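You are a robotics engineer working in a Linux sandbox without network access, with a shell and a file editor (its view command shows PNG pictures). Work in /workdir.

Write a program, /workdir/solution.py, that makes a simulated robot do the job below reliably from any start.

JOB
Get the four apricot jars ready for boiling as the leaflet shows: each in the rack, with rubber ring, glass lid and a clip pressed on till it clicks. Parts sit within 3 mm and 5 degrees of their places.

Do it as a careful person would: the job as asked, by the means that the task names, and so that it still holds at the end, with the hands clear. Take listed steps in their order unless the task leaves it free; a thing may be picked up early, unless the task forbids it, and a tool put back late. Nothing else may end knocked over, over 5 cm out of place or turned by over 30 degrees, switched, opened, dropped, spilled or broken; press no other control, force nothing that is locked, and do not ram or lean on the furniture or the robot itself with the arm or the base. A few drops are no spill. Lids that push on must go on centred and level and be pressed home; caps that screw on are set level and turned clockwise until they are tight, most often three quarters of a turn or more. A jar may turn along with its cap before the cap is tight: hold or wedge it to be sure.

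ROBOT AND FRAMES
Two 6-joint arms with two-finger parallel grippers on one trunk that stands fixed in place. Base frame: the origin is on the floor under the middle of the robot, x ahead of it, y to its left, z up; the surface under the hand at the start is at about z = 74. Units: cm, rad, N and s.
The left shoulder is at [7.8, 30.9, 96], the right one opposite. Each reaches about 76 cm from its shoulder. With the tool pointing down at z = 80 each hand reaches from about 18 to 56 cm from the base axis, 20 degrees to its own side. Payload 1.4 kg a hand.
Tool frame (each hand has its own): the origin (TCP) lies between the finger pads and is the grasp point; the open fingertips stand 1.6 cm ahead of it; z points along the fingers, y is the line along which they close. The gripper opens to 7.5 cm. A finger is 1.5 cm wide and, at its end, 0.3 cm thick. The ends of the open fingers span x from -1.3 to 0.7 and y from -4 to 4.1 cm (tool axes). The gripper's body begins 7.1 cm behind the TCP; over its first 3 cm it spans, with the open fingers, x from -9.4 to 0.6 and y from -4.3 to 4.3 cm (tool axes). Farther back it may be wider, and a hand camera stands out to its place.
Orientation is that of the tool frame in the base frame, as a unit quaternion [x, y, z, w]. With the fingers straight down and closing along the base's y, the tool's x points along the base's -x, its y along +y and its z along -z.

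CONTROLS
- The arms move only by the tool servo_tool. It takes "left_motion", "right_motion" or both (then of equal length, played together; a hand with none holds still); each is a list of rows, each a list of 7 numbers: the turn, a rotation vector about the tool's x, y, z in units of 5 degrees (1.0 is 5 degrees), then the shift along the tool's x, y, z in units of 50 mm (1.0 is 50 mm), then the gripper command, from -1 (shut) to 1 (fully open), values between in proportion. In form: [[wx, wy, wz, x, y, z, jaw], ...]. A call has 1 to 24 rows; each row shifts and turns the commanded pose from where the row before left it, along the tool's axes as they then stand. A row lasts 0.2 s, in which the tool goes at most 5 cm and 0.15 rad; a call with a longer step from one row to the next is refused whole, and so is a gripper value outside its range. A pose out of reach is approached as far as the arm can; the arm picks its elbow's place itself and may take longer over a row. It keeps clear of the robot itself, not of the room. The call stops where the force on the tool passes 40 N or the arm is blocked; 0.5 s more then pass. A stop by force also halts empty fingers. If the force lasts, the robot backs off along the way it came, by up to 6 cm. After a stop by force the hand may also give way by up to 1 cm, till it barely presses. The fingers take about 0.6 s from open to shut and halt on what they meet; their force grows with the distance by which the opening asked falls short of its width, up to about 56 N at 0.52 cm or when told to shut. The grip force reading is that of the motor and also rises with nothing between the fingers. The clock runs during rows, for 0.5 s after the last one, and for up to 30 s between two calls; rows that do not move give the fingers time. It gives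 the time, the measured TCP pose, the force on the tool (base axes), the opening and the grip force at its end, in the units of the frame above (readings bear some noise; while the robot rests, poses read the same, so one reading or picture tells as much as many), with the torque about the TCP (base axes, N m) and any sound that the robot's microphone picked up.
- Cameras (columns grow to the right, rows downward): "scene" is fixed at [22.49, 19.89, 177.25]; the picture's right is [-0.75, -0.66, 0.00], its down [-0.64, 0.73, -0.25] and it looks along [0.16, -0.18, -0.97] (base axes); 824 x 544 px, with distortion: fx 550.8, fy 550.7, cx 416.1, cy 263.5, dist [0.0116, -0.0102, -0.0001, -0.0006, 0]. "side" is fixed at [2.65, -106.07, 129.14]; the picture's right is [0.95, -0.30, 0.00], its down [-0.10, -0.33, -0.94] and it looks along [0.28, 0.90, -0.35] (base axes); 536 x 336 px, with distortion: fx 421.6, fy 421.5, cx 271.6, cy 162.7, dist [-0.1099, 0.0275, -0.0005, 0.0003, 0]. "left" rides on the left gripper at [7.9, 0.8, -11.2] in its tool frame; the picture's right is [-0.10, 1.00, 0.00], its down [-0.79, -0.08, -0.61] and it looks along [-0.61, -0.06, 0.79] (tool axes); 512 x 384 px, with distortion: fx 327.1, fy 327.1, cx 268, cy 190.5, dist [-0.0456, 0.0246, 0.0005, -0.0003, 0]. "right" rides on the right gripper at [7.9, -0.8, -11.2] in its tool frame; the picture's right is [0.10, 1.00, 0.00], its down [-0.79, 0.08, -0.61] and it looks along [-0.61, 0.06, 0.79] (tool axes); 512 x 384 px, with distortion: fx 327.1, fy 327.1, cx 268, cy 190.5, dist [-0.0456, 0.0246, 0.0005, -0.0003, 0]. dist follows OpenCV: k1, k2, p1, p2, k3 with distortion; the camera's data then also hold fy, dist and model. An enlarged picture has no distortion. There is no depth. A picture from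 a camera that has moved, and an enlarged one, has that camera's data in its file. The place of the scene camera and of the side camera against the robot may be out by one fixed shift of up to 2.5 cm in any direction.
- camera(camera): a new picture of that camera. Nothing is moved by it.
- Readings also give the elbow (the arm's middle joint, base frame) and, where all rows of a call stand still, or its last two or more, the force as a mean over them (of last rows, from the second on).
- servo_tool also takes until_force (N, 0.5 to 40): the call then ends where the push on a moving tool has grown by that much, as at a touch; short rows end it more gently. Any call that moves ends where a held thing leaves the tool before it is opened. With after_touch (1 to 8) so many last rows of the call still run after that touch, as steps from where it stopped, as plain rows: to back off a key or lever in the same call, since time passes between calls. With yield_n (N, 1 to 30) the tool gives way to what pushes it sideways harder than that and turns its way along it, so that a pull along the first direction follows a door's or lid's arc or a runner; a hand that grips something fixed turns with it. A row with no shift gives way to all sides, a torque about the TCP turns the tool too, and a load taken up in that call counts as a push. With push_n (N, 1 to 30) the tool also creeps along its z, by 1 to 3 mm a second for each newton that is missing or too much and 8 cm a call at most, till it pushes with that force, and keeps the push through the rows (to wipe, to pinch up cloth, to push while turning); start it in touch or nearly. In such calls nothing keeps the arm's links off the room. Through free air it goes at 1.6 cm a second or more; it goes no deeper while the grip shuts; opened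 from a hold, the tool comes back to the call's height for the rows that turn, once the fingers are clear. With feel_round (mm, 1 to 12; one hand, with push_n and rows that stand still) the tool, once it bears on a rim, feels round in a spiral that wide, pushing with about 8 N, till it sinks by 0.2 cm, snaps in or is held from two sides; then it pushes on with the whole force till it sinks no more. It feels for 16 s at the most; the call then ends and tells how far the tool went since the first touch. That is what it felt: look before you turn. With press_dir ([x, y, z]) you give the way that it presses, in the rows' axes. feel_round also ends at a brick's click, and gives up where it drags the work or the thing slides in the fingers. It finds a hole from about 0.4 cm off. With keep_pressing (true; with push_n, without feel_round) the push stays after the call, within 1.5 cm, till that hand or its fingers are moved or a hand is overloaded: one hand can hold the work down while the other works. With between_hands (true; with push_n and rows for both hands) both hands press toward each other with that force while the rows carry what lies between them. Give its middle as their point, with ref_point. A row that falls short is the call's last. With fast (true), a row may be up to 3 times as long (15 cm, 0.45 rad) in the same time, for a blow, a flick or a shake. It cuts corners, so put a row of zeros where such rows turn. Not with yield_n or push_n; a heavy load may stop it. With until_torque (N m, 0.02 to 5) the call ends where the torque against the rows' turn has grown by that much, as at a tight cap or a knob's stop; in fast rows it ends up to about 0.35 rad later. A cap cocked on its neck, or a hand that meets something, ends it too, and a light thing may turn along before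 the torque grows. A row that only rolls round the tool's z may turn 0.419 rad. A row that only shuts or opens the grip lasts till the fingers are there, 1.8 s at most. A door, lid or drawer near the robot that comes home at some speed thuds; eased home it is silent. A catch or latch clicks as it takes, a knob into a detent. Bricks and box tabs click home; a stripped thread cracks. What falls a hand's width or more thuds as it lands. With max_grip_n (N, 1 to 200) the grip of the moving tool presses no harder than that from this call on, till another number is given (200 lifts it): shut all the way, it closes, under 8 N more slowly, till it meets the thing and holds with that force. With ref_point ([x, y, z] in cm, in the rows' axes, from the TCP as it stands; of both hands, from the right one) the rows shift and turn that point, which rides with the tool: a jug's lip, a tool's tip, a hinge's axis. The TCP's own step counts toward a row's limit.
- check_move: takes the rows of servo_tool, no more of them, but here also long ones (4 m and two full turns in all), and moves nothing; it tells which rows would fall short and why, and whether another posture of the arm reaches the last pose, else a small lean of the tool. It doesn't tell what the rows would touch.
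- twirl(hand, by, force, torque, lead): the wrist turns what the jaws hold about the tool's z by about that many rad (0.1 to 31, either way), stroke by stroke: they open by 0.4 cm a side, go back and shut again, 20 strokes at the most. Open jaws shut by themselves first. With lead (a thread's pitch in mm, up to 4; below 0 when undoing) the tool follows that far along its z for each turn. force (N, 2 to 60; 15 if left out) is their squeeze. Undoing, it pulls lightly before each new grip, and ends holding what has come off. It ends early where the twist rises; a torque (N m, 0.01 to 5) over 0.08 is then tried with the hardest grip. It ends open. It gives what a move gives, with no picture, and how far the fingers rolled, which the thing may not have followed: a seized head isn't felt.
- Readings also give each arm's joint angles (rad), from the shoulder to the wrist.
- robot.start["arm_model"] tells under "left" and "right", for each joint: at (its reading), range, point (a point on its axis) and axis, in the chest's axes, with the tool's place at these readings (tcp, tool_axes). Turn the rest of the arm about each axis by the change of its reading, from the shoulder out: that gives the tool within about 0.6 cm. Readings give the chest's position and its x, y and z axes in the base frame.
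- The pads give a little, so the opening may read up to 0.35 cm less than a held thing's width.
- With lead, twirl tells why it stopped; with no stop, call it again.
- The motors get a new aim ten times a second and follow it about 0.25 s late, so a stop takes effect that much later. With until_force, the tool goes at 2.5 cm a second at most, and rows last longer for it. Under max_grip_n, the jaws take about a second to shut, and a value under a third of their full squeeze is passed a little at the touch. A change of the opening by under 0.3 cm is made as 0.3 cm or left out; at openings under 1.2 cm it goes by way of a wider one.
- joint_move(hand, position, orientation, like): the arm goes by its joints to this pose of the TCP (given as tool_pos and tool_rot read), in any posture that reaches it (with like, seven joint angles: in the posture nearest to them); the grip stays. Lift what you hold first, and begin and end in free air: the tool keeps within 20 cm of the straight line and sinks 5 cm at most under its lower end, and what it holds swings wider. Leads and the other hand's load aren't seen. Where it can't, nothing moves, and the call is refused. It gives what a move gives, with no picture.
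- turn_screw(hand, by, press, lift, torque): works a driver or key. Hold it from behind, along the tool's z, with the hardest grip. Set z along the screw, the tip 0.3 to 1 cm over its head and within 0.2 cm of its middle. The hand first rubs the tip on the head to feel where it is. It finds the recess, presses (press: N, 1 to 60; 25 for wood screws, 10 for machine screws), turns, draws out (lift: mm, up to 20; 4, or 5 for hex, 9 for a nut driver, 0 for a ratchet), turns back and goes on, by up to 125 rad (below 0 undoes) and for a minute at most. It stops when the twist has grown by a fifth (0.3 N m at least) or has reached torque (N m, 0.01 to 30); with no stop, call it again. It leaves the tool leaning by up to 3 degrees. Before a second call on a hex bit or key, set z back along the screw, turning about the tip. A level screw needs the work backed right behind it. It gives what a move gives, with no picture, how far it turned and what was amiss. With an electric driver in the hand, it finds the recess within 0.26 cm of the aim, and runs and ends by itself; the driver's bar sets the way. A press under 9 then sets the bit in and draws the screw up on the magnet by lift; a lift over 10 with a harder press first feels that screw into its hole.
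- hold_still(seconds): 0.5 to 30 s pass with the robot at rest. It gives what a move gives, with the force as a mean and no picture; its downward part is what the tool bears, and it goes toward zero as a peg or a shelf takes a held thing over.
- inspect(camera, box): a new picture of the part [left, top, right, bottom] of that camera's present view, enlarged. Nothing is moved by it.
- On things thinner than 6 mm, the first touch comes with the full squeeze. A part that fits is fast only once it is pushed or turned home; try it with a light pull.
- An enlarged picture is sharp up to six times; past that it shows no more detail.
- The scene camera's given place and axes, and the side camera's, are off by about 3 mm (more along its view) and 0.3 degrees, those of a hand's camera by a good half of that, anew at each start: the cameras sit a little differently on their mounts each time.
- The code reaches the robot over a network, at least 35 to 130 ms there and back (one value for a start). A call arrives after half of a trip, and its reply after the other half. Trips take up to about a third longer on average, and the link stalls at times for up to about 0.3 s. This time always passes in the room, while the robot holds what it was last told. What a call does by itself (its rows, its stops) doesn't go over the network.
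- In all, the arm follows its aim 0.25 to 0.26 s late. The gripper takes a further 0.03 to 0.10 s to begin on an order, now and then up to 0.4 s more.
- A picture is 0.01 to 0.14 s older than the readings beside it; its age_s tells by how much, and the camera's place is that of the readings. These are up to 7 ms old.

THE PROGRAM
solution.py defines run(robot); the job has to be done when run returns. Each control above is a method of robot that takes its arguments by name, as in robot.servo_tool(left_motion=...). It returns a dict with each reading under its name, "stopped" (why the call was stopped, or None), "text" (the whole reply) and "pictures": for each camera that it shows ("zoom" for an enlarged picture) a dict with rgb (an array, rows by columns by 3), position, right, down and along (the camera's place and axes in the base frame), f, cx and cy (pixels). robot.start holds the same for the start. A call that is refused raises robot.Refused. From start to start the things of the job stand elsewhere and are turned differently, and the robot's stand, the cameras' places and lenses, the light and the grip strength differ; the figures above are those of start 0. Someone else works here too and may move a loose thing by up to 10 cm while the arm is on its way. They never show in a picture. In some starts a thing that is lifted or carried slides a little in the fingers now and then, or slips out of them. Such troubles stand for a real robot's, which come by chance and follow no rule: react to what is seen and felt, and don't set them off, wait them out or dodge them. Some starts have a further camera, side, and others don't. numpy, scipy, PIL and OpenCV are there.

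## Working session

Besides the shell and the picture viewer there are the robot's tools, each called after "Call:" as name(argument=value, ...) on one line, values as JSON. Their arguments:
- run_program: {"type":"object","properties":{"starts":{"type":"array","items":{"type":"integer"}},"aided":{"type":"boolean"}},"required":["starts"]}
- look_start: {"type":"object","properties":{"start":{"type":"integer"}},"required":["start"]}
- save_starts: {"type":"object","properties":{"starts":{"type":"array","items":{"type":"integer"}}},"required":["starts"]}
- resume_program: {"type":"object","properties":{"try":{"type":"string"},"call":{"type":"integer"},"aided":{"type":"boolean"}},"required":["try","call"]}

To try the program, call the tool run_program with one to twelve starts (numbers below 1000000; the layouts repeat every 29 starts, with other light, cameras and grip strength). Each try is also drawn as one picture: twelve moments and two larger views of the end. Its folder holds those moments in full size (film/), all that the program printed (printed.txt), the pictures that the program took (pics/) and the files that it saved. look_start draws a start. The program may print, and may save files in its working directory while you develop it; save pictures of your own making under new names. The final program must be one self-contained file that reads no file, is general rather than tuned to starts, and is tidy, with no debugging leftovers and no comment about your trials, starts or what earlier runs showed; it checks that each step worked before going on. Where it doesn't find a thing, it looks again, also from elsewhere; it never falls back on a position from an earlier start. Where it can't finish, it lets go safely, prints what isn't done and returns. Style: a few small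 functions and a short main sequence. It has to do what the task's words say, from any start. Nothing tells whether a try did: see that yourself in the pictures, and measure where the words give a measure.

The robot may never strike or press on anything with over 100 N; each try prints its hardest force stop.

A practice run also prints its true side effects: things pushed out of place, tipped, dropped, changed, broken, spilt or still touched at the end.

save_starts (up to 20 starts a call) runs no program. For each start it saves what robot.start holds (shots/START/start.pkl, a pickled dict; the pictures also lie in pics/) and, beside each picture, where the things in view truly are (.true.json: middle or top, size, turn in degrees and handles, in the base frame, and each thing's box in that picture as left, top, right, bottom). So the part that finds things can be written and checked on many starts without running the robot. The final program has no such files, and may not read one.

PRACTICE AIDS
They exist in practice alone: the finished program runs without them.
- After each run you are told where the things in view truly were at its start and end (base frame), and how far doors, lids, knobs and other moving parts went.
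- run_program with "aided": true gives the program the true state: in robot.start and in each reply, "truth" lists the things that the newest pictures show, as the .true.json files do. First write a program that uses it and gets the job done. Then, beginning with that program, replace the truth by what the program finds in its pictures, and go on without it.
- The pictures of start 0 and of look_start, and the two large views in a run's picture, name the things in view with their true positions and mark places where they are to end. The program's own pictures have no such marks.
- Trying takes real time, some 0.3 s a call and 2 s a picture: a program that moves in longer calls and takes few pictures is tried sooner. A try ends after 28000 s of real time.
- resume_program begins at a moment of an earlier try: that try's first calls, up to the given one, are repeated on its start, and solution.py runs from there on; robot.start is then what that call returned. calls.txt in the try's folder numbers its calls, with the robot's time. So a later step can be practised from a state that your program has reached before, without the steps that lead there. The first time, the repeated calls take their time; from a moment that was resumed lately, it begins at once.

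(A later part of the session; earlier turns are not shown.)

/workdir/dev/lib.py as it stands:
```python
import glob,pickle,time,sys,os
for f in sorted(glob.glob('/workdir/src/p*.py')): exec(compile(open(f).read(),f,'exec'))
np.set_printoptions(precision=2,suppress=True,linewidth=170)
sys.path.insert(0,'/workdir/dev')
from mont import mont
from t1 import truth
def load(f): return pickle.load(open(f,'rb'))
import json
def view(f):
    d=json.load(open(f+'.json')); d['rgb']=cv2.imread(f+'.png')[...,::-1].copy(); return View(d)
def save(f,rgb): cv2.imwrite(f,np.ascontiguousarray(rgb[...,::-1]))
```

```bash
cd /workdir && cat src/p8*.py src/p9*.py
```

```text
# ---------------------------------------------------------------- getting to know the arms

def park(room, arm):
    if room.rack is None:
        arm.resync()
        arm.go(PARK[arm.side])
    elif norm(arm.miss(PARK[arm.side])) > 6:
        travel(room, arm, PARK[arm.side])


def find_fingers(arm):
    """Correct the camera's mount by where the open fingers show in its picture."""
    tips = search(arm.look(apply(arm.T, CUBE * [1, 4.8, 2])), "fingers", [arm.T], 0.8, [0.003] * 3 + [0.4] * 3)
    if tips.score > 0.45:
        arm.mount = inv(tips.T) @ arm.T @ arm.mount


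def outlooks(room, arm):
    """Roomy poses from which the hand's camera sees the rack, with their joint angles."""
    middle, obstacles, found = room.rack[:3, 3], room.obstacles(), []
    for yaw, back, z, lean in itertools.product(YAWS, (0, 7, 14, 22, 30), (88, 95), (0.1, 0.35, 0.6)):
        T = aim(yaw, lean, middle * [1, 1, 0] + rot(Z * yaw) @ [-back, 0, z])
        u, view = arm.solve(T, 0.2), View(arm.wide.picture, T @ arm.mount)
        if u is not None and view.inside(view.project(middle), 70) and min(clearance(T, OPEN, obstacles)) > 5:
            found.append((u, T))
    return found


def sight_rack(room, arm, trust, zoom=True):
    """The hand camera's true pose and its weight, judged by the rack's holes; None if too few show."""
    view = arm.look(apply(room.rack, circle(12, 0)) if zoom else None)
    match = match_holes(view, room.rack, trust)
    if match is None or len(match[0]) < 12:
        return None
    arm.white = white_of(view, room.rack) if not arm.sightings else arm.white
    return camera_from_holes(view, room.rack, *match)


def calibrate(room, arm, count):
    """Learn the arm's errors from looks at the rack out of postures that differ as much as they can."""
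    find_fingers(arm)
    options, visited = outlooks(room, arm), []
    while options and len(arm.sightings) < count and len(visited) < count + 4:
        if arm.sightings:
            u, T = max(options, key=lambda option: min(norm((option[0] - other) * [1.5, 1.5, 1.5, 1, 1, 0.6]) for other in visited))
        else:
            u, T = min(options, key=lambda option: norm(option[1][:3, 3] - room.rack[:3, 3] - Z * 30) + 5 * abs(option[0][5]))
        options = [option for option in options if norm(option[0] - u) > 0.2]
        visited.append(u)
        with contextlib.suppress(Trouble):
            travel(room, arm, T)
            sighting = sight_rack(room, arm, 1.0 if arm.sightings else 0.2, zoom=bool(arm.sightings))
            if sighting:
                arm.learn(*sighting)
    park(room, arm)


def look_around(room, kind):
    """Search with the hands' cameras for what the fixed camera does not show."""
    sides = [(room.left, 34), (room.right, -20)][::1 if kind in ("jar", "ring") else -1]
    for arm, y in sides:
        for yaw in (0, 0.9, -0.9):
            if room.missing(kind):
                travel(room, arm, aim(yaw, 0.15, (31, y, 95)))
                room.find(arm, arm.look(), [kind], 2)
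        park(room, arm)


# ---------------------------------------------------------------- taking and setting down

LYING = {"jar": [np.eye(3), rot(Y * np.pi / 2), rot(X * np.pi / 2)], "ring": [np.eye(3)], "lid": [np.eye(3)], "clip": [rot(X * roll * DEG) for roll in (0, 65, 90, -65, -90, 180)]}
DROP = {"jar": -0.2, "ring": 1.05, "lid": 0.1, "clip": 0.1}
IN_VIEW = {"jar": 0.75, "ring": 1.0, "lid": 1.0, "clip": 1.0}
GATE = {"jar": 3.6, "ring": 1.5, "lid": 1.8, "clip": 3.0}


def close_up(arm, kind, T):
    return arm.look(Thing(kind, T).middle + CUBE * [4.3, 4.3, 4.5 if kind == "jar" else 2])


def locate(arm, kind, T, within=1.5, others=()):
    """The thing expected at T, or else in one of the other poses, as the hand's camera sees it from here, or None."""
    view = close_up(arm, kind, T)
    thing = recognise(view, kind, [T], within, CLOSELY)
    if len(others) and thing.score < 0.45:
        thing = likeliest_of([thing, recognise(view, kind, [T, *others], within, FREELY)])
    return thing if thing.score > SURE else None


def expect(arm, thing, within):
    seen = locate(arm, thing.kind, thing.T, within)
    if seen is None:
        raise Trouble("a %s is not where it was seen" % thing.kind)
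    return seen


def vantage(room, arm, hover, points, share):
    """The nearest pose behind a hover from which the hand's camera sees that share of the points."""
    ahead, obstacles = unit((hover @ arm.mount)[:3, 2] * [1, 1, 0]), cKDTree(room.obstacles())

    def rate(T):
        view, way = View(arm.wide.picture, T @ arm.mount), norm(T - hover)
        free = way == 0 or arm.solve(T, 0.03) is not None and leeway(arm, T, obstacles) > 1.2
        return min(view.inside(view.project(points), 8).mean(), share) - 0.015 * way - (not free)

    return best([shift(Z * up - ahead * back) @ hover for back in range(0, 21, 2) for up in (0, 4)], rate)[1]


def sink(arm, T, point, height):
    """From a hover, bring a point of the hand to that height straight above where T has it."""
    if norm(arm.miss(T, point)[:2]) > 0.6:
        arm.go(arm.above(T, point, max(height + 1.5, -arm.miss(T, point)[2])))
    above = arm.above(T, point, height)
    stopped = arm.stroke(above, point)
    arm.trim(above, point)
    return stopped


def lower(arm, T, point, gate):
    """Straight down from a hover till the point of the hand is where T has it, lined up at the gate's height."""
    stopped = sink(arm, T, point, gate) or arm.stroke(T, point, speed=0.7)
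    if not stopped and arm.miss(T, point)[2] < -0.15:
        stopped = arm.stroke(T, point)
    if stopped or arm.miss(T, point)[2] < -0.6:
        raise Trouble("the %s hand met something on its way down" % arm.side)
    arm.trim(T, point, tries=2)


def rise(arm, height, point=(0, 0, 0)):
    arm.stroke(shift(Z * height) @ arm.T, point, speed=1.5)


def sits(thing, seat, play):
    """Whether a thing is level and down in its seat, and no farther than play from its middle."""
    off = thing.middle - Thing(thing.kind, seat).middle
    return norm(off[:2]) < play and abs(off[2]) < 0.45 and thing.tilt < 4.5 * DEG


def found_seated(room, thing):
    """Note a thing as seated if it turns out to sit in a holder that was left in doubt."""
    for holder in list(room.touched):
        if room.due(holder) == thing.kind != "clip" and sits(thing, room.seat(thing.kind, holder), 0.7):
            room.settle(thing, holder)
    return thing.holder is not None


def approach(room, arm, thing, T, pad):
    """Hover over a thing with the hand at T in its frame; tells whether it lies as was thought."""
    travel(room, arm, vantage(room, arm, arm.above(thing.T @ T, pad, HOVER), thing.points, IN_VIEW[thing.kind]))
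    others = [Thing(thing.kind, resting(thing.kind, R, thing.foot)) for R in rests(thing.kind)]
    seen = locate(arm, thing.kind, thing.T, 2.5, [other.T for other in others if thing.kind == "clip" or lying(other) == lying(thing)])
    if seen is None or any(clash(seen, other) for other in room.things if other is not thing):
        room.mirages = room.mirages + [thing] if thing.score < 0.3 else room.mirages
        raise Trouble("a %s is not where it was seen" % thing.kind)
    change, thing.T, thing.score = inv(thing.T) @ seen.T, seen.T, seen.score
    return not found_seated(room, thing) and norm(change[:3, 3]) < 2 and norm(rotvec(change)) < 14 * DEG


def open_gap(arm, ring, grip):
    """Push a ring against its peg, so that a finger fits in on the other side."""
    lower(arm, ring.T @ astride(grip), grip.pad, 2.0)
    arm.jaws(5.8, rows=2)
    arm.jaws(6.6)
    rise(arm, 3.0, grip.pad)
    arm.jaws(grip.opening)
    arm.go(arm.above(ring.T @ grip.T, grip.pad, 4.5))
    arm.stroke(arm.above(ring.T @ grip.T, grip.pad, 2.5), grip.pad)
    ring.T = expect(arm, ring, 1.5).T


def take_hold(room, arm, thing, grip):
    """Shut the fingers on a thing; from here on it is the arm's load."""
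    arm.jaws(0, grip.force)
    if not grip.widths[0] < arm.width < grip.widths[1]:
        arm.jaws(grip.opening, rows=2)
        raise Trouble("the fingers missed a %s" % thing.kind)
    held = inv(arm.T) @ thing.T
    if thing.kind == "clip":
        across = held[:3, np.abs(held[1, :3]).argmax()]
        held = shift(grip.pad) @ turn(np.cross(across, Y) * np.sign(across[1])) @ shift(-grip.pad) @ held
    arm.source = thing
    arm.load, arm.grip = Thing(thing.kind, shift(-Y * apply(held @ grip.T, grip.pad)[1]) @ held), grip
    room.things = [other for other in room.things if other is not thing]


def pick(room, arm, thing, grip):
    """Lift a thing; False if it lay otherwise than was thought, so that the move has to be planned again."""
    arm.jaws(OPEN if thing.kind == "ring" else grip.opening)
    if not approach(room, arm, thing, astride(grip) if thing.kind == "ring" else grip.T, grip.pad):
        return False
    if thing.kind == "ring":
        open_gap(arm, thing, grip)
        if found_seated(room, thing):
            return False
    elif thing.kind != "jar":
        sink(arm, thing.T @ grip.T, grip.pad, 3.0)
        thing.T = (locate(arm, thing.kind, thing.T, 1.0) or thing).T
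    lower(arm, thing.T @ grip.T, grip.pad, 1.5 if thing.kind == "ring" else 2.5)
    take_hold(room, arm, thing, grip)
    rise(arm, 4.0, grip.pad)
    return True


def check_load(arm):
    """See how the load sits in the fingers now."""
    load, T, pad = arm.load, arm.T, shift(arm.grip.pad)
    view = close_up(arm, load.kind, T @ load.T)
    slides = ([np.eye(4)] + [shift(way) for way in (0.6 * X, -0.6 * X, -0.6 * Z, 0.6 * Z, 1.2 * Z)]
              + [pad @ turn(Y * angle) @ inv(pad) for angle in (0.2, -0.2, 0.45, -0.45)])
    fits = [fit(view, load.kind, T @ slide @ load.T, [0.05, 0.08, 0.05, 0.3, 0.08, 0.3], T[:3, :3]) for slide in slides]
    seen = max(fits, key=lambda thing: thing.score + 0.03 * (thing is fits[0]))
    if seen.score < 0.17 or seen.colour < 0.06 or arm.width < arm.grip.widths[0]:
        raise Trouble("a %s has slipped in the fingers" % load.kind)
    if load.kind == "jar" and lying(arm.source):
        seen = likeliest_of(both_ways(view, seen))
    load.T = inv(T) @ seen.T


def hold_over(room, arm, goal):
    travel(room, arm, arm.above(goal @ inv(arm.load.T), arm.load.T[:3, 3], HOVER + (arm.load.kind == "clip")))
    check_load(arm)


def carry(room, arm, goals):
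    """Bring the load over the handiest of the goals, and return that one."""
    rating, goal = best_goal(room, arm, arm.load, arm.load.T, arm.grip.opening, goals)
    if rating == -np.inf:
        raise Trouble("the %s cannot be set down as it is held" % arm.load.kind)
    hold_over(room, arm, goal)
    if (arm.T @ arm.load.T)[:3, 2] @ goal[:3, 2] < 0:
        raise Trouble("the %s is held the wrong way round" % arm.load.kind)
    return goal


def release(room, arm):
    """Let go of the load and rise; it is a loose thing again."""
    thing = Thing(arm.load.kind, arm.T @ arm.load.T, 1.0)
    arm.jaws(max(arm.grip.opening, 1.6), rows=2)
    arm.load = None
    room.things.append(thing)
    rise(arm, HOVER - 0.5, arm.grip.pad)
    return thing


def set_down(room, arm, goals):
    goal = carry(room, arm, goals)
    lower(arm, goal @ inv(arm.load.T), arm.load.T[:3, 3], 2.5)
    thing = release(room, arm)
    thing.T = settled(thing.kind, goal)


def hand_over(room, holder):
    """Pass the clip from the right hand to the left, which takes it across its legs; returns its goals."""
    giver, taker = room.right, room.left
    check_load(giver)
    grip, goals = plan_take(room, holder)
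    travel(room, giver, plan_meeting(room, grip))
    check_load(giver)
    clip = Thing("clip", giver.T @ giver.load.T)
    taker.jaws(OPEN)
    travel(room, taker, taker.above(clip.T @ grip.T, grip.pad, HOVER))
    clip = expect(taker, clip, 2.5)
    sink(taker, clip.T @ grip.T, grip.pad, 3.5)
    clip = expect(taker, clip, 1.0)
    lower(taker, clip.T @ grip.T, grip.pad, 2.5)
    take_hold(room, taker, clip, grip)
    giver.jaws(4.0, rows=2)
    giver.load = None
    giver.go(giver.T @ shift(-Z * 7), speed=2)
    park(room, giver)
    return goals


# ---------------------------------------------------------------- putting the jars together

def true_seat(room, arm, kind, holder):
    """The seat's place as the hand's camera shows it: by the rack's holes for a jar, else by the part below."""
    seat = room.seat(kind, holder)[:3, 3]
    if kind == "jar":
        travel(room, arm, vantage(room, arm, arm.T, apply(room.rack, DISC), 0.6))
        sighting = sight_rack(room, arm, 0.3)
        place = sighting and apply(arm.T @ arm.mount @ inv(sighting[0]), seat)
    else:
        below = room.stack(holder)[-1]
        seen, top = locate(arm, below.kind, below.T, 1.0), JAR_TOP * (below.kind == "jar")
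        place = seen and apply(seen.T, Z * top) + Z * (SEAT[kind] - SEAT[below.kind] - top)
    if place is None or norm(place - seat) > 1.3:
        room.doubt(holder)
        raise Trouble("the seat for a %s is not where it was" % kind)
    return place


def press(arm):
    """Push the held clip straight down, harder and harder, till it is heard to snap on; then let up."""
    point = arm.load.T[:3, 3]
    arm.stroke(shift(-Z * 0.5) @ arm.T, point)
    start, touch = arm.u, arm.T
    for force in range(5, 30, 3):
        stopped = arm.bear(start, point, [force] * 3)
        if arm.snapped or stopped or norm(arm.miss(touch, point)[:2]) > 0.5 + 0.025 * force:
            break
    arm.bear(start, point, force * (not stopped) * np.array([0.6, 0.3, 0.1, 0, 0]))


def put_in(arm, goal):
    kind = arm.load.kind
    lower(arm, shift(Z * DROP[kind]) @ goal @ inv(arm.load.T), arm.load.T[:3, 3], GATE[kind])


def snap_on(room, arm, holder, goal):
    """Line the clip up from close above and press it on. It only takes in the lid's very middle."""
    arm.snapped = False
    for nudge in (0, 0, 0.2, -0.2):
        sink(arm, goal @ inv(arm.load.T), arm.load.T[:3, 3], GATE["clip"] + 0.5)
        check_load(arm)
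        goal = pose(goal[:3, :3], true_seat(room, arm, "clip", holder))
        put_in(arm, goal @ shift(Y * nudge))
        press(arm)
        if arm.snapped:
            return
        rise(arm, GATE["clip"] + 1.5, arm.load.T[:3, 3])
    raise Trouble("a clip did not snap on")


def seat_load(room, arm, holder):
    """Bring the load down into its seat, a clip till it snaps on; returns its pose there."""
    kind = arm.load.kind
    goal = carry(room, arm, turned(room.seat(kind, holder), kind))
    goal = pose(goal[:3, :3], true_seat(room, arm, kind, holder))
    if norm((goal - arm.T @ arm.load.T)[:2, 3]) > 1.6:
        hold_over(room, arm, goal)
    room.touched.add(holder)
    if kind == "clip":
        snap_on(room, arm, holder, goal)
    else:
        put_in(arm, goal)
    return goal


def install(room, arm, holder):
    """Put the load in its seat and check that it sits there. If it lies askew it counts as loose."""
    goal = seat_load(room, arm, holder)
    thing = release(room, arm)
    if thing.kind != "clip":
        travel(room, arm, vantage(room, arm, arm.T, thing.points, IN_VIEW[thing.kind]))
        leaning = [resting(thing.kind, R, Thing(thing.kind, goal).foot) for R in rests(thing.kind)[:9]]
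        seen = locate(arm, thing.kind, goal, 1.5, leaning)
        if seen is None:
            raise Trouble("a %s is not where it was put" % thing.kind)
        thing.T = seen.T
    if thing.kind == "clip" or sits(thing, goal, 0.8 if thing.kind == "jar" else 0.4):
        room.settle(thing, holder)


def advance(room, kind, holder):
    """Make one move towards getting a thing of that kind into the holder."""
    if not room.loose(kind):
        look_around(room, kind)
    move = plan(room, kind, holder)
    park(room, room.right if move.arm is room.left else room.left)
    if not pick(room, move.arm, move.thing, move.grip):
        return
    arm, goals = (move.arm, move.goals) if move.goals else (room.left, hand_over(room, holder))
    if norm(goals[0][:3, 3] - room.seat(kind, holder)[:3, 3]) < 1:
        install(room, arm, holder)
    else:
        set_down(room, arm, goals)


def clear_hands(room):
    """After a trouble: get both hands out of the way and empty."""
    for arm in (room.right, room.left):
        if arm.T[2, 3] < 92:
            arm.jaws(arm.asked)
            rise(arm, 6.5)
        if arm.load and arm.width < arm.grip.widths[0]:
            arm.load = None
        if arm.load:
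            with contextlib.suppress(Trouble):
                check_load(arm)
            put_aside(room, arm)
        park(room, arm)


def put_aside(room, arm):
    """Set the load down on a free spot, as near as may be to where it came from."""
    load = arm.load
    lie = [rot(Z * yaw) @ R for yaw in YAWS for R in LYING[load.kind]]
    for spot in itertools.islice(free_spots(room, load, arm.source.middle[:2]), 20):
        rating, goal = best_goal(room, arm, load, load.T, arm.grip.opening, [resting(load.kind, R, spot) for R in lie])
        if rating > -np.inf:
            travel(room, arm, arm.above(goal @ inv(load.T), load.T[:3, 3], 4))
            arm.stroke(goal @ inv(load.T), load.T[:3, 3], speed=0.7)
            release(room, arm)
            return
    raise Trouble("there is no place for the %s in the %s hand" % (load.kind, arm.side))


# ---------------------------------------------------------------- the job

PATIENCE = 24


def open_steps(room):
    """What is left to do, in the leaflet's order; the far holders come first."""
    far = np.zeros(len(HOLDERS)) if room.rack is None else norm(apply(room.rack, HOLDERS) - room.left.base, axis=1)
    return [(kind, holder) for level, kind in enumerate(KINDS) for holder in np.argsort(-far).tolist()
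            if len(room.stack(holder)) <= level]


def get_ready(room):
    """With the hands empty and parked, find the things; get to know the arms if that is not done yet."""
    clear_hands(room)
    room.survey()
    for arm in (room.left, room.right):
        if len(arm.sightings) < 4:
            calibrate(room, arm, 7)


def run(robot):
    room, ready, tries = Room(robot), False, collections.Counter()
    while open_steps(room) and tries[open_steps(room)[0]] < PATIENCE:
        step = open_steps(room)[0]
        room.unease = 0.04 * min(tries[step], 10)
        tries[step] += 1
        try:
            if ready:
                advance(room, *step)
            else:
                get_ready(room)
            ready = True
        except (Trouble, robot.Refused) as trouble:
            print(trouble)
            ready = False
    with contextlib.suppress(Trouble, robot.Refused):
        clear_hands(room)
    print("not done:", open_steps(room)) if open_steps(room) else print("all four jars are ready")
```

```bash
cd /workdir && cat dev/harness.py 2>/dev/null || cat harness.py; cat dev/tr.sh dev/stub.sh dev/lg.sh; ls runs | tail -30
```

```text
import lib, traceback, copy
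from lib import *
G=lib.__dict__
class S: pass
st=S(); st.n=0; st.truth=[]; st.t=0; st.cp=0; st.room=None; st.off=np.zeros(3); st.t0=time.time(); st.pics=True
def log(*a):
    with open('log.txt','a') as f: print('%4d'%st.n,*a,file=f)
class Count:
    def __init__(s,r): s.r=r; s.start=r.start; s.Refused=r.Refused
    def __getattr__(s,k):
        f=getattr(s.r,k)
        def g(**kw):
            out=f(**kw); st.n+=1; st.t=out.get('t',st.t)
            if out.get('truth') and out.get('pictures'): st.truth=out['truth']
            for l in out.get('text','').split('\n'):
                if l.startswith('heard'): log('   SOUND',l)
                elif k=='servo_tool' and l.strip() and not l.startswith(('t:','left_','right_','chest')) and 'stopped in' not in l and 'joints allow' not in l and 'stops so far' not in l: log('   TEXT',l[:260])
            if out.get('stopped'): log('   STOP',out['stopped'])
            return out
        return g
def bbc(th): return apply(th.T,{'jar':Z*4.2,'clip':-Z*0.87}.get(th.kind,0*Z))
def true_near(kind,p):
    L=[t for t in st.truth if t['name'].split()[-1]==kind]
    t=min(L,key=lambda t:norm(np.array(t['centre'])+st.off-p),default=None)
    return None if t is None or norm(np.array(t['centre'])+st.off-p)>3 else dict(t,p=np.array(t['centre'])+st.off)
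def hook(name,after=None,before=None,owner=None):
    f=getattr(owner,name) if owner else G[name]
    def g(*a,**k):
        if before: before(*a,**k)
        r=f(*a,**k)
        if after: after(r,*a,**k)
        return r
    if owner: setattr(owner,name,g)
    else: G[name]=g
st.hist=[]
def after_search(th,view,kind,*a,**k): st.last=(view,th); st.hist=st.hist[-12:]+[st.last]
hook('search',after_search); hook('recognise',after_search)
def overlay(tag):
    view,th=st.last; im=np.ascontiguousarray(view.rgb[...,::-1]); p,_=outline(th.kind,apply(inv(th.T),view.T[:3,3]))
    for q in view.project(apply(th.T,p)): cv2.circle(im,tuple(int(c) for c in np.clip(q,-999,2999)*8),7,(0,255,0),-1,cv2.LINE_AA,3)
    os.makedirs('ov',exist_ok=True); cv2.imwrite('ov/%04d_%s.jpg'%(st.n,tag),im)
def after_locate(r,arm,kind,T,*a,**k):
    th=st.last[1]; t=true_near(kind,bbc(th)); who=sys._getframe(2).f_code.co_name; who=sys._getframe(3).f_code.co_name if who in ('g','expect') else who
    log('  see %-10s %-4s s%.2f'%(who,kind,th.score),'d',th.T[:3,3]-T[:3,3],'r%.0f tilt %.1f'%(norm(rotvec(inv(T)@th.T))/DEG,th.tilt/DEG),*(('err',bbc(th)-t['p'],'T',t['tilt']) if t else ()),'' if r else 'NONE')
    overlay(who+'_'+kind); dump(who+'_'+kind,st.last[0],guess=T,found=th.T,tool=arm.T)
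hook('locate',after_locate)
st.fits=[]
def after_fit(r,view,*a,**k): st.fits=st.fits+[(view,r)] if len(st.fits)<10 else st.fits
hook('fit',after_fit)
def dump(tag,view,**k):
    os.makedirs('dump',exist_ok=True); pickle.dump(dict(pic=view.picture,T=view.T,white=view.white,truth=st.truth,off=st.off,**k),open('dump/%04d_%s.pkl'%(st.n,tag),'wb'))
_cl=G['check_load']
def check_load(arm):
    old=arm.load.T.copy(); st.fits=[]
    try: _cl(arm)
    finally:
        k=max(range(10),key=lambda k:st.fits[k][1].score+0.03*(k==0)); st.last=(st.fits[k][0],Thing(arm.load.kind,arm.T@arm.load.T,st.fits[k][1].score)); th=st.last[1]; t=true_near(th.kind,bbc(th)); new=inv(arm.T)@th.T
        log('  load %s #%d s%.2f (%.2f) w%.2f'%(th.kind,k,th.score,st.fits[0][1].score,arm.width),'d',apply(new,SHAPE[th.kind].mean(0))-apply(old,SHAPE[th.kind].mean(0)),'r',(rotvec(new@inv(old))/DEG).round(0),'tilt %.1f'%(th.tilt/DEG),*(('err',bbc(th)-t['p'],'T',t['tilt']) if t else ())); overlay('load_'+th.kind); dump('load_'+th.kind,st.last[0],tool=arm.T,old=old,found=th.T)
G['check_load']=check_load
_tr=G['travel']
def travel(room,arm,goal):
    try: _tr(room,arm,goal)
    except Trouble as e: log('  TRAVEL',e,'goal',goal[:3,3],arm.solve(goal,-0.04),'at',arm.T[:3,3],arm.u); raise
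G['travel']=travel
def after_identify(r,room,cam,kinds,spot):
    st.last=max([h for h in st.hist if h[0] is st.hist[-1][0]],key=lambda l:l[1].score); th=st.last[1]; kind=th.kind; t=true_near(kind,bbc(th))
    if not r or th.score<0.3 or (t and (norm(bbc(th)-t['p'])>1.3 or abs(t['tilt']-th.tilt/DEG)>15)): log('  id',kind,r,'s%.2f'%th.score,th.middle,'tilt %.0f'%(th.tilt/DEG),*(('err',bbc(th)-t['p'],t['tilt']) if t else ())); overlay('id_'+kind)
hook('identify',after_identify,owner=Room)
def after_rack(r,room):
    t=[t for t in st.truth if 'rack' in t['name']]
    if t and not st.off.any(): st.off=np.r_[room.rack[:2,3]-t[0]['centre'][:2],0]
    log('rack',room.rack[:3,3],'%.1f'%(heading(room.rack[:3,0])/DEG),st.off)
hook('find_rack',after_rack,owner=Room)
hook('survey',lambda r,room: log('SURVEY',[(k,len(room.loose(k)),room.missing(k)) for k in KINDS]),owner=Room)
def before_learn(arm,C,W): st.inn=((C@inv(arm.mount))[:3,3]-arm.T[:3,3],rotvec(inv(arm.T)@C@inv(arm.mount))/DEG)
hook('learn',lambda r,arm,C,W: log('  cal',arm.side,arm.T[:3,3].round(0),*st.inn,'fit',np.array([norm(arm.misfit(s,arm.error)) for s in arm.sightings]).round(1)),before_learn,owner=Arm)
hook('find_fingers',lambda r,arm: log('fingers',arm.side,'%.2f'%st.last[1].score,(inv(arm.T)@st.last[1].T)[:3,3]))
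def lean_of(T): return 'yaw %.0f lean %.0f'%(heading(T[:3,1])/DEG-90,np.arccos(-T[2,2])/DEG)
hook('plan',lambda m,room,kind,holder: log('PLAN',kind,holder,m.arm.side,m.thing.middle.round(1),'tilt %.0f'%(m.thing.tilt/DEG),lean_of(m.thing.T@m.grip.T),'r%.1f'%m.rating,*(() if m.goal is None else ('to',m.goal[:3,3].round(1),lean_of(m.goal@m.grip.T))),'t %.0f cpu %.0f'%(st.t,time.process_time())))
hook('plan_meeting',lambda r,room,grip: log('  handover',r[:3,3],lean_of(r),'take lean %.2f'%-grip.T[2,0]))
hook('lower',lambda r,arm,T,point,gate: log('  lowered miss',arm.miss(T,point),(rotvec(T@inv(arm.T))/DEG).round(1),'F',arm.reply[arm.side+'_contact_force']))
hook('take_hold',lambda r,room,arm,thing,grip: log('  hold',arm.side,arm.width,'miss',arm.miss(thing.T@grip.T,grip.pad)))
hook('true_seat',lambda r,room,arm,kind,holder: log('  seat d',r-room.seat(kind,holder)[:3,3]))
def after_bear(r,arm,start,point,forces): log('    bear %.0f'%forces[0],apply(forward(arm.u,arm.base),point)-apply(forward(start,arm.base),point),arm.reply[arm.side+'_contact_force'])
hook('bear',after_bear,owner=Arm)
_take=G['take_hold']
def take_hold(room,arm,thing,grip):
    j=Arm.jaws
    def jaws(s,w,*a,**k):
        if w: 
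            log('  MISSED width',s.width,'F',s.reply[s.side+'_contact_force']); st.n-=1; v=arm.look(); os.makedirs('ov',exist_ok=True); save('ov/%04d_missed.jpg'%st.n,v.rgb); st.n+=1
        j(s,w,*a,**k)
    Arm.jaws=jaws
    try: _take(room,arm,thing,grip)
    finally: Arm.jaws=j
G['take_hold']=take_hold
def after_install(r,room,arm,holder):
    if room.things[-1].holder is None: return log('  ASKEW',room.things[-1].kind)
    th=room.stack(holder)[-1]; t=true_near(th.kind,bbc(th)); j=true_near('jar',room.seat('jar',holder)[:3,3]+Z*4.2)
    if t: log('  DONE',th.kind,'true off',t['p']-bbc(th) if th.kind=='jar' or not j else t['p']-j['p'],'tilt',t['tilt'],'yaw',t['yaw'] if th.kind=='clip' else '')
hook('install',after_install)
def checkpoint(room,*a):
    r=room.scene.robot; objs=(room.scene,room.left,room.right)
    for o in objs: o.robot=None
    c=copy.deepcopy(room)
    for o in objs: o.robot=r
    for o in (c.scene,c.left,c.right): o.wide.rgb=o.wide.rgb[...,:0]; o.wide.picture=dict(o.wide.picture,rgb=o.wide.rgb); o.wide.cache={}
    os.makedirs('cp',exist_ok=True); pickle.dump((c,st.off),open('cp/%d.pkl'%st.n,'wb'))
hook('advance',before=checkpoint)
st.troubles=0
def _print(*a):
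    log('TROUBLE/PRINT',*a); st.troubles+=1
    if st.troubles>st.most: log('END t %.0f cpu %.0f wall %.0f'%(st.t,time.process_time(),time.time()-st.t0)); raise Enough
class Enough(BaseException): pass
G['print']=_print
def run(robot,resume=None,limit=None,most=3,trace=True,moves=None):
    st.trace=trace
    if moves:
        st.moves=0
        def cnt(*a):
            st.moves+=1
            if st.moves>moves: raise Enough
        hook("advance",before=cnt)
    st.most=most
    robot=Count(robot)
    if limit:
        f=G['open_steps']; G['open_steps']=lambda room: [s for s in f(room) if limit(s)]
    if resume:
        room,st.off=load('/workdir/runs/%s/cp/%d.pkl'%resume); st.n=resume[1]
        for o in (room.scene,room.left,room.right): o.robot=robot
        for a in (room.left,room.right):
            if isinstance(a.lead,dict): a.lead=np.array([0*FRICTION,a.lead[1],a.lead[-1]]); a.way=a.way.astype(int); a.snapped=False
        cls=G['Room']; gr=G['get_ready']; G['Room']=lambda robot: room; G['get_ready']=lambda room: G.update(Room=cls,get_ready=gr)
    try: G['run'](robot)
    except Enough: pass
    except Exception: log(traceback.format_exc()); raise
    finally: log('END t %.0f cpu %.0f wall %.0f'%(st.t,time.process_time(),time.time()-st.t0))
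def survey_only(robot):
    robot=Count(robot); st.most=99
    room=Room(robot)
    for arm in (room.left,room.right): arm.resync(); arm.go(PARK[arm.side])
    room.survey()
    for t in room.things:
        tr=true_near(t.kind,bbc(t)); log(t.kind,t.middle.round(1),'s%.2f c%.2f tilt %.0f'%(t.score,t.colour,t.tilt/DEG),*(('err',(bbc(t)-tr['p']).round(1),tr['tilt']) if tr else ('NOTRUTH',)))
    st.n=0; checkpoint(room)
def at_press(robot,resume,fn):
    """run till the press, checkpoint there, then call fn(room,arm)"""
    def press(arm,*a):
        checkpoint(st.room); fn(st.room,arm,*a); raise Enough
    G['press']=press; hook('advance',before=lambda room,*a: setattr(st,'room',room))
    run(robot,resume=resume,most=1)
def from_cp(robot,resume,fn):
    robot=Count(robot); st.most=99
    room,st.off=load('/workdir/runs/%s/cp/%d.pkl'%resume); st.n=resume[1]; st.room=room
    for o in (room.scene,room.left,room.right): o.robot=robot
    fn(room)
st.trace=False
def cmd_of(arm):
    c=inverse(arm.command,arm.base); return None if c is None else ((c-arm.u)*1000).round(0)
def tau_of(arm):
    T=forward(arm.u,arm.base); J=[]
    for n in np.eye(6)*1e-5:
        U=forward(arm.u+n,arm.base); J.append(np.r_[(U-T)[:3,3]/100,rotvec(U@inv(T))]/1e-5)
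    return (-np.array(J)@np.r_[arm.reply[arm.side+'_contact_force'],arm.reply[arm.side+'_ft_torque']]/STIFFNESS*1000).round(0)
def after_follow(r,arm,path,**k):
    if st.trace and len(path):
        who=sys._getframe(2).f_code.co_name
        log('     f %-7s n%d'%(who,len(path)),'want',((path[-1]-st.u0)*1000).round(0),'short',((path[-1]-arm.u)*1000).round(0),'p',arm.T[:3,3].round(2),'cmd',cmd_of(arm),'F',arm.reply[arm.side+'_contact_force'])
hook('follow',after_follow,lambda arm,*a,**k: setattr(st,'u0',arm.u),owner=Arm)
#!/bin/bash
sed 's/\[ */[/g; s/  */ /g; s/ \]/]/g; s/\. / /g; s/\.\]/]/g' /workdir/runs/$1_start$2/log.txt | cut -c1-${3:-170}
#!/bin/bash
cat > /workdir/solution.py <<F
import os; os.environ['OMP_NUM_THREADS']='1'; os.environ['OPENBLAS_NUM_THREADS']='1'
import sys; sys.path.insert(0,'/workdir/dev')
import harness
def run(robot): harness.$1
F
/workdir/dev/py -c "import solution" && echo stub ok
#!/bin/bash
# lg.sh run start [from-pattern]
f=/workdir/runs/$1_start$2/log.txt
grep -v "^  File\|^    [a-z~^]\|^     " $f | awk -v p="${3:-.}" 'f||$0~p{f=1;print}' | sed 's/\[ */[/g; s/  */ /g; s/ \]/]/g' | cut -c1-200
031_start37
031_start38
032_start7
033_start7
034_start7
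035_start7
036_start7
037_start7
038_start7
039_start1
039_start11
039_start13
039_start2
039_start4
039_start6
039_start8
039_start9
040_start9
041_start9
042_start9
043_start0
043_start11
043_start13
043_start15
043_start19
043_start2
043_start23
043_start4
043_start8
043_start9
```

```bash
cd /workdir && head -20 runs/043_start8/calls.txt | cut -c1-200; ls runs/043_start8; cat > tmp/fl.py <<'E'
import re,sys,numpy as np
np.set_printoptions(suppress=True,linewidth=200,precision=1)
def nums(s): return np.array([float(x) for x in re.findall(r'-?\d+\.?\d*(?:e[-+]\d+)?',s)])
def rows(run,start):
    side=None;out=[]
    for l in open(f'/workdir/runs/{run}_start{start}/log.txt'):
        m=re.match(r'\s*(\d+)\s+f (\S+)\s+n(\d+) want (\[.*?\]) short (\[.*?\]) p (\[.*?\]) cmd (\[.*?\]|None) F (\[.*?\])',l)
        if 'STOP' in l: break
        if m and m.group(7)!='None': out.append(dict(i=int(m.group(1)),who=m.group(2),n=int(m.group(3)),want=nums(m.group(4)),short=nums(m.group(5)),p=nums(m.group(6)),cmd=nums(m.group(7)),F=nums(m.group(8))))
    return out
if __name__=='__main__':
  for s in (4,8,9,13,15,19,23):
    R=rows('043',s)
    print('start',s,len(R))
    for j in range(6):
        mv=np.array([r['want'][j]-r['short'][j] for r in R]); c=np.array([r['cmd'][j] for r in R]); w=np.array([r['want'][j] for r in R])
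        q=lambda v: np.percentile(v,[10,50,90]).round(0) if len(v) else None
        idle=np.abs(w)<1
        print('  j',j,'fwd',(mv>4).sum(),q(c[mv>4]),'back',(mv<-4).sum(),q(c[mv<-4]),'idle',idle.sum(),'idle moved',(idle&(np.abs(mv)>4)).sum(),'still',q(c[idle&(np.abs(mv)<2)]))
E
dev/py tmp/fl.py
```

```text
1 0.8 s joint_move
2 5.2 s servo_tool
3 6.1 s joint_move
4 10.9 s servo_tool
5 11.0 s camera
6 11.2 s inspect
7 11.5 s camera
8 11.8 s inspect
9 12.3 s inspect
10 12.8 s inspect
11 13.3 s inspect
12 14.0 s inspect
13 14.8 s inspect
14 15.6 s inspect
15 16.2 s inspect
16 17.3 s inspect
17 17.9 s inspect
18 18.4 s inspect
19 18.9 s inspect
20 19.6 s inspect
calls.txt
cp
dump
film
film.png
log.txt
ov
pics
printed.txt
solution.py
start 4 594
  j 0 fwd 64 [0. 4. 9.] back 143 [-9. -4.  1.] idle 477 idle moved 94 still [-9.  4.  7.]
  j 1 fwd 178 [ 9. 24. 37.] back 117 [-33. -21.  17.] idle 274 idle moved 0 still [-1.  4.  6.]
  j 2 fwd 102 [-25.  -3.  17.] back 66 [-34. -11.  14.] idle 477 idle moved 56 still [-18.  -2.   5.]
  j 3 fwd 143 [-12.  15.  25.] back 240 [-23.  -9.   2.] idle 27 idle moved 4 still [-9. -2. 15.]
  j 4 fwd 121 [ 5. 11. 17.] back 221 [-17. -12.  -7.] idle 86 idle moved 10 still [-15.   4.  11.]
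  j 5 fwd 100 [ 6. 11. 15.] back 122 [-21. -16.  -9.] idle 105 idle moved 7 still [-18.  -2.  11.]
start 8 314
  j 0 fwd 53 [0. 3. 7.] back 51 [-14.  -9.  -3.] idle 209 idle moved 0 still [-12.  -9.   3.]
  j 1 fwd 118 [10. 25. 40.] back 88 [-31. -17.  17.] idle 104 idle moved 13 still [-6.  3.  4.]
  j 2 fwd 92 [-30. -19.  15.] back 85 [-32. -12.   4.] idle 210 idle moved 78 still [-19. -14.  -4.]
  j 3 fwd 122 [-6. 16. 25.] back 125 [-34. -17.  14.] idle 5 idle moved 1 still [26. 26. 26.]
  j 4 fwd 90 [-1. 11. 16.] back 82 [-17. -12.  -8.] idle 41 idle moved 9 still [-12.  -5.  13.]
  j 5 fwd 82 [ 5. 10. 16.] back 79 [-18. -14.   6.] idle 49 idle moved 5 still [-13. -10.   9.]
start 9 251
  j 0 fwd 26 [2. 4. 8.] back 38 [-10.  -6.  -3.] idle 182 idle moved 2 still [-7. -3.  5.]
  j 1 fwd 94 [10. 23. 35.] back 59 [-42. -28.  15.] idle 94 idle moved 1 still [-1. -0.  1.]
  j 2 fwd 56 [-20.  -2.  16.] back 49 [-37. -21.   8.] idle 182 idle moved 38 still [-10.  -1.   4.]
  j 3 fwd 74 [-2. 16. 25.] back 130 [-28. -10.  -1.] idle 0 idle moved 0 still None
  j 4 fwd 65 [10. 15. 20.] back 72 [-21. -13.  -6.] idle 41 idle moved 9 still [-14.  11.  14.]
  j 5 fwd 54 [ 9. 13. 19.] back 57 [-20. -13.  11.] idle 54 idle moved 3 still [-14. -10.  14.]
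start 13 611
  j 0 fwd 86 [ 2.  8. 12.] back 58 [-10.  -6.  -2.] idle 487 idle moved 29 still [-8.  4. 12.]
  j 1 fwd 200 [ 3. 15. 28.] back 113 [-51. -28.  17.] idle 270 idle moved 2 still [-10.   0.   2.]
  j 2 fwd 87 [-24.   8.  19.] back 89 [-33.  -8.  27.] idle 486 idle moved 52 still [-9. -4. 18.]
  j 3 fwd 179 [-5. 16. 29.] back 239 [-25. -13.   0.] idle 13 idle moved 4 still [-10.  -8.   6.]
  j 4 fwd 209 [ 8. 12. 17.] back 170 [-17. -12.  -8.] idle 99 idle moved 30 still [-13.   9.  13.]
  j 5 fwd 138 [ 8. 13. 18.] back 124 [-18. -11.  -5.] idle 134 idle moved 16 still [-14.   9.  15.]
start 15 361
  j 0 fwd 44 [3. 6. 9.] back 43 [-9. -6. -3.] idle 270 idle moved 1 still [-5.  4.  8.]
  j 1 fwd 122 [11. 20. 26.] back 81 [-42. -29.  19.] idle 144 idle moved 0 still [-2.  0.  1.]
  j 2 fwd 95 [-7. 10. 21.] back 75 [-24.   4.  27.] idle 270 idle moved 80 still [ 1. 12. 23.]
  j 3 fwd 100 [-17.   8.  16.] back 173 [-29. -19. -10.] idle 5 idle moved 1 still None
  j 4 fwd 97 [ 8. 13. 18.] back 93 [-17. -13.   0.] idle 58 idle moved 11 still [-13.   9.  15.]
  j 5 fwd 78 [ 9. 14. 19.] back 69 [-16. -11.  12.] idle 71 idle moved 1 still [-12.  11.  14.]
start 19 509
  j 0 fwd 71 [ 5.  9. 11.] back 52 [-8. -1.  4.] idle 394 idle moved 18 still [-4.  4. 11.]
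  j 1 fwd 181 [ 9. 22. 30.] back 106 [-49. -32.  19.] idle 214 idle moved 8 still [-7. -4.  4.]
  j 2 fwd 112 [-13.   7.  18.] back 114 [-24.   7.  26.] idle 391 idle moved 111 still [ 0.  9. 17.]
  j 3 fwd 135 [-5. 11. 21.] back 229 [-32. -19.  -8.] idle 5 idle moved 1 still [-39. -34. -29.]
  j 4 fwd 164 [ 9. 13. 19.] back 124 [-14.  -9.   7.] idle 84 idle moved 17 still [-10.  10.  15.]
  j 5 fwd 123 [ 8. 14. 19.] back 124 [-12.  -6.  -2.] idle 91 idle moved 11 still [-8. -4. 16.]
start 23 419
  j 0 fwd 66 [2. 4. 8.] back 44 [-9. -6. -2.] idle 331 idle moved 27 still [-7. -4.  8.]
  j 1 fwd 134 [11. 20. 28.] back 82 [-31. -21.  19.] idle 182 idle moved 0 still [0. 1. 3.]
  j 2 fwd 58 [-24.   0.  17.] back 60 [-30.   0.  13.] idle 330 idle moved 31 still [-6. -1.  6.]
  j 3 fwd 129 [-16.  17.  23.] back 175 [-19. -11.  -5.] idle 12 idle moved 2 still [-15.  -9.  19.]
  j 4 fwd 146 [ 8. 14. 18.] back 96 [-20. -14. -10.] idle 69 idle moved 13 still [-15.  -9.  15.]
  j 5 fwd 94 [ 7. 13. 17.] back 95 [-16. -12.  -7.] idle 96 idle moved 6 still [-14. -10.  12.]
```

```bash
cd /workdir && dev/tr.sh 043 8 150 | grep -v "see \|load " | awk '$1>=215 && $1<=330' | sed 's/ F \[.*//' | head -90
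```

```text
 223 SURVEY [('jar', 1, 0), ('ring', 4, 0), ('lid', 4, 0), ('clip', 4, 0)]
 223 PLAN jar 3 left [63.7 34.8 78.6] tilt 1 yaw 2 lean 38 r9.4 to [45.8 18.1 74.9] yaw -29 lean 37 t 362 cpu 85
 225 f travel n21 want [-1107 673 -330 -714 66 143] short [3 4 -7 -6 -0 -2] p [59.36 35.3 86.47] cmd [-10 32 -31 11 7 10]
 227 f go n3 want [-2 188 -325 105 21 17] short [-1 5 -1 5 2 2] p [64.05 35.41 86.81] cmd [-13 34 -25 22 9 14]
 228 f stroke n4 want [0 72 0 -31 6 0] short [1 -1 3 5 -1 -4] p [64.1 35.26 83.03] cmd [-12 31 -18 -18 7 9]
 229 f trim n1 want [0 0 0 8 -3 -3] short [1 -1 3 -3 -0 1] p [63.9 35.23 82.91] cmd [-12 3 -18 17 -9 -11]
 230 f stroke n4 want [0 49 0 -33 -2 2] short [1 1 3 2 -2 -1] p [64.07 35.19 80.62] cmd [-11 33 -16 -18 -11 12]
 231 f stroke n1 want [0 2 0 4 -7 1] short [1 1 -1 3 -4 -9] p [64.02 35.22 80.52] cmd [-12 34 -17 21 -15 4]
 232 f trim n1 want [0 0 0 3 -7 -2] short [-0 -0 1 -2 -6 -0] p [63.9 35.23 80.47] cmd [-13 4 -17 18 -19 -11]
 232 lowered miss [0.02 0.06 -0.05] [-0.4 -0.3 0.4]
 233 hold left 5.67 miss [0.05 -0 -0.06]
 234 f stroke n3 want [0 -77 0 49 -0 -0] short [1 -29 -2 -36 9 0] p [62.7 35.28 82.25] cmd [-11 -57 -18 -17 -8 -11]
 235 f travel n21 want [-367 -723 1031 -368 -59 -85] short [3 -14 -10 -22 -1 -3] p [44.42 18.39 86.37] cmd [-10 18 -5 -41 -18 -14]
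 237 seat d [0.18 0.22 -0.02]
 238 f go n2 want [21 15 5 -71 46 48] short [-3 -21 -3 -35 5 6] p [44.57 18.51 84.96] cmd [2 11 2 -54 12 13]
 239 f stroke n2 want [0 20 0 -65 -8 3] short [-1 -19 2 -21 -0 -1] p [45.2 18.57 83.92] cmd [1 14 -16 -53 -17 10]
 240 f trim n1 want [0 0 0 -29 3 -1] short [0 -1 -0 -12 -1 1] p [45.53 18.38 84.09] cmd [3 3 -18 -53 9 -11]
 241 f trim n1 want [0 0 0 -12 -3 1] short [-0 0 -0 -9 4 -1] p [45.64 18.49 84.14] cmd [3 4 -18 -50 -13 10]
 242 f trim n1 want [0 0 0 -9 4 -1] short [-0 -0 0 -9 -2 1] p [45.6 18.36 84.13] cmd [2 4 -18 -50 7 -9]
 243 f trim n1 want [0 0 0 -9 -2 6] short [-0 0 -1 -6 2 -0] p [45.66 18.49 84.15] cmd [3 4 -19 -47 -12 10]
 244 f stroke n5 want [0 84 0 -66 3 -6] short [0 -1 6 2 -11 1] p [46.1 18.04 81.44] cmd [3 32 -13 -39 -4 -9]
 245 f stroke n1 want [0 1 0 8 -11 6] short [-0 1 0 6 -8 4] p [46.09 18.16 81.39] cmd [2 32 -14 11 -21 14]
 246 f trim n1 want [0 0 0 7 -7 -1] short [-0 0 -1 8 -7 -0] p [46.1 18.17 81.4] cmd [2 4 -15 18 -26 -9]
 247 f trim n1 want [0 0 0 8 -6 -0] short [-0 -0 1 6 -6 -0] p [46.1 18.18 81.4] cmd [3 4 -14 22 -30 -9]
 247 lowered miss [-0.18 0.18 -0.12] [-0 0.3 0.2]
 249 f stroke n4 want [0 -150 0 83 0 -0] short [-2 25 -4 4 17 -0] p [46.39 18.68 87.9] cmd [1 -16 -18 24 -11 -9]
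 250 f travel n3 want [9 -135 177 -42 6 6] short [-2 9 11 14 -0 -6] p [43.34 19.91 88.83] cmd [1 -19 16 -26 -1 7]
 251 DONE jar true off [0.06 0.06 -0] tilt 0 yaw 
 251 PLAN ring 0 left [55.7 43.8 76] tilt 0 yaw 8 lean 26 r9.5 to [55.9 8.3 82.6] yaw -38 lean 26 t 422 cpu 88
 253 f travel n11 want [499 714 -1017 611 48 45] short [-0 -4 4 -3 18 -1] p [55.14 43.49 82.91] cmd [3 28 -21 19 -10 -11]
 255 f stroke n5 want [0 86 0 -65 8 47] short [-1 -2 7 11 5 1] p [55.81 43.85 79.06] cmd [2 30 -10 -19 4 9]
 256 f trim n1 want [0 0 0 19 7 1] short [-0 -0 0 -2 6 -0] p [55.33 43.72 78.91] cmd [2 4 -17 20 9 9]
 257 f trim n1 want [0 0 0 -2 7 -0] short [-0 -1 3 -3 4 -1] p [55.38 43.7 78.92] cmd [3 3 -14 -25 11 8]
 258 f trim n1 want [0 0 0 0 4 -1] short [-0 1 -2 2 -2 1] p [55.45 43.58 78.96] cmd [3 4 -16 -22 8 -8]
 259 f trim n1 want [0 0 0 2 -2 6] short [-1 -0 1 -7 11 -1] p [55.18 43.83 78.91] cmd [2 4 -15 14 -17 8]
 260 f stroke n3 want [0 44 0 -41 12 -6] short [-0 -3 2 6 6 -4] p [55.53 43.79 76.81] cmd [2 28 -13 -18 14 -12]
 261 f trim n1 want [0 0 0 6 7 1] short [0 1 0 -1 -1 -1] p [55.4 43.61 76.79] cmd [3 4 -14 15 11 8]
 261 lowered miss [0.01 0.03 0.08] [-0.8 -0.3 0.1]
 264 f stroke n3 want [0 -63 0 48 -0 -0] short [-0 -10 2 -3 -2 0] p [55.19 43.57 79.32] cmd [2 -31 -11 13 9 8]
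 266 f go n3 want [-38 -56 32 -7 -7 -41] short [4 -8 17 -2 8 -4] p [55.86 42.03 81.44] cmd [-8 -36 29 -22 -12 -15]
 267 f stroke n3 want [0 42 0 -14 25 -6] short [1 1 8 3 -0 3] p [55.99 41.54 79.68] cmd [-9 30 -4 -19 11 -10]
 269 f stroke n2 want [0 26 0 -1 3 -37] short [0 -3 3 -0 -2 -6] p [55.64 41.23 78.27] cmd [-10 26 -9 -20 9 -17]
 270 f stroke n3 want [0 30 0 -22 -2 -5] short [1 1 1 -4 1 -0] p [55.57 41.24 76.93] cmd [-9 31 -9 -24 -14 -16]
 270 lowered miss [0.04 -0 -0.08] [2 -0.8 0]
 271 hold left 0.51 miss [-0.15 -0.09 -0.06]
 272 f stroke n3 want [0 -84 0 61 -0 -0] short [1 0 5 -7 3 2] p [55.74 41.32 81.04] cmd [-9 -33 -4 7 -11 -14]
 273 f travel n17 want [-626 68 -464 370 78 153] short [0 2 29 7 1 -0] p [54.65 6.07 90.79] cmd [-9 32 5 15 11 8]
 275 seat d [0.48 -0.12 0.04]
 276 f go n2 want [12 63 -138 118 23 -15] short [3 2 1 26 5 1] p [54.56 5.65 91.23] cmd [6 31 -24 35 15 -15]
 277 f stroke n6 want [0 88 0 -2 -35 4] short [1 1 15 3 1 -0] p [54.66 6.27 86.87] cmd [3 32 9 -20 -13 8]
 278 f trim n1 want [0 0 0 15 -1 -0] short [-0 4 -7 4 3 -0] p [54.35 6.52 86.77] cmd [2 7 -13 27 -10 8]
 279 f trim n1 want [0 0 0 -0 3 -0] short [-0 -11 22 -13 -0 -1] p [54.35 6.44 86.78] cmd [3 -7 12 13 13 7]
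 280 f stroke n3 want [0 37 0 -15 -0 -2] short [-0 28 -52 26 -4 4] p [54.16 6.4 84.93] cmd [3 59 -48 6 9 -10]
 281 f trim n1 want [0 0 0 -6 -3 4] short [-1 10 -20 6 0 3] p [54.19 6.5 84.96] cmd [2 7 -30 -1 -11 10]
 282 f trim n1 want [0 0 0 -6 2 3] short [-0 8 -17 4 -1 3] p [54.14 6.45 84.97] cmd [3 5 -41 1 12 13]
 282 lowered miss [0.22 -0.02 -0.1] [-1.6 0.8 -0.4]
 284 f stroke n4 want [0 -104 0 38 -0 -0] short [-3 4 14 -14 -4 -2] p [54.03 6.33 91.16] cmd [0 -29 -11 12 8 10]
 285 f travel n2 want [12 -164 307 -142 6 11] short [-1 36 -36 5 -1 1] p [52.13 7.87 91.95] cmd [2 5 -23 5 11 12]
 286 TROUBLE/PRINT a ring is not where it was put
 288 f stroke n5 want [0 -122 0 -1 -0 -1] short [-3 -9 -6 12 -6 -4] p [52.63 7.76 98.7] cmd [-0 -25 -22 16 6 9]
 290 f travel n28 want [1578 -624 743 169 -185 -326] short [-2 -38 14 -4 -4 -2] p [15.13 62.31 99.16] cmd [1 7 -9 12 -15 -13]
 292 rack [50.81 13.2 74.9] 90.6 [-0.98 0.71 0]
 293 id ring False s0.17 [54.18 9.07 83.22] tilt 19 err [0.86 1.15 2.22] 82
 305 id ring False s0.08 [14.23 -51.61 75.81] tilt 13
 306 id ring False s0.09 [14.23 -51.61 75.8] tilt 14
 307 id ring False s0.09 [14.24 -51.64 75.78] tilt 14
 308 id ring False s0.06 [67.25 -46.83 75.79] tilt 14
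 309 id ring False s0.06 [67.36 -46.97 75.82] tilt 16
 310 id ring False s0.05 [30.47 -18.04 76.58] tilt 15
 311 id ring False s0.04 [73.46 -46.92 75.8] tilt 14
 312 id ring False s0.05 [30.07 33.27 76.59] tilt 14
 313 id ring False s0.04 [66.45 -41.97 75.81] tilt 11
 313 SURVEY [('jar', 0, 0), ('ring', 3, 1), ('lid', 4, 0), ('clip', 4, 0)]
 313 PLAN ring 0 left [48 44.1 75.9] tilt 0 yaw 8 lean 26 r9.7 to [55.9 8.3 82.6] yaw -36 lean 26 t 486 cpu 99
 315 f travel n17 want [-894 464 61 -695 100 252] short [1 -20 5 -27 -0 3] p [46.83 43.67 82.06] cmd [-8 25 -18 -23 11 15]
 317 f go n2 want [6 6 -0 -33 18 45] short [0 -21 1 -26 -2 2] p [46.79 43.3 80.96] cmd [3 24 -14 -23 9 14]
 318 f stroke n3 want [0 59 0 -78 -27 3] short [-1 -15 1 -6 -4 -7] p [47.17 43.91 78.15] cmd [2 30 -14 -17 -15 6]
 319 f trim n1 want [0 0 0 -16 -2 -7] short [-0 -1 1 -9 2 -2] p [47.33 43.99 78.17] cmd [3 1 -13 -24 -12 -14]
 320 f trim n1 want [0 0 0 -8 2 3] short [-0 1 0 -1 -1 1] p [47.52 43.99 78.26] cmd [3 3 -14 -22 9 9]
 321 f stroke n3 want [0 36 0 -27 -2 1] short [-1 -10 2 1 0 0] p [47.41 44.03 76.43] cmd [2 25 -12 -21 -12 9]
 322 f trim n1 want [0 0 0 -4 2 0] short [-0 -0 -0 -1 -3 -2] p [47.49 43.99 76.44] cmd [2 3 -12 -22 7 7]
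 322 lowered miss [0.02 0.04 0.39] [-0.9 -0.7 0.1]
 325 f stroke n3 want [0 -74 0 57 -0 -0] short [0 -6 5 -0 0 0] p [47.61 44.05 79.34] cmd [3 -29 -7 16 8 9]
 327 f go n3 want [-41 -67 36 1 -1 -50] short [-1 -2 22 -4 -2 2] p [48.26 42.49 81.87] cmd [-10 -29 21 12 6 -11]
 328 f stroke n3 want [0 58 0 -9 25 1] short [-0 -3 6 5 1 -0] p [47.97 42.02 79.38] cmd [-11 25 -3 -17 9 8]
 330 f stroke n2 want [0 25 0 -14 9 -50] short [0 -2 2 -7 2 -1] p [47.81 41.64 78.26] cmd [-10 24 -7 -25 10 -13]
```

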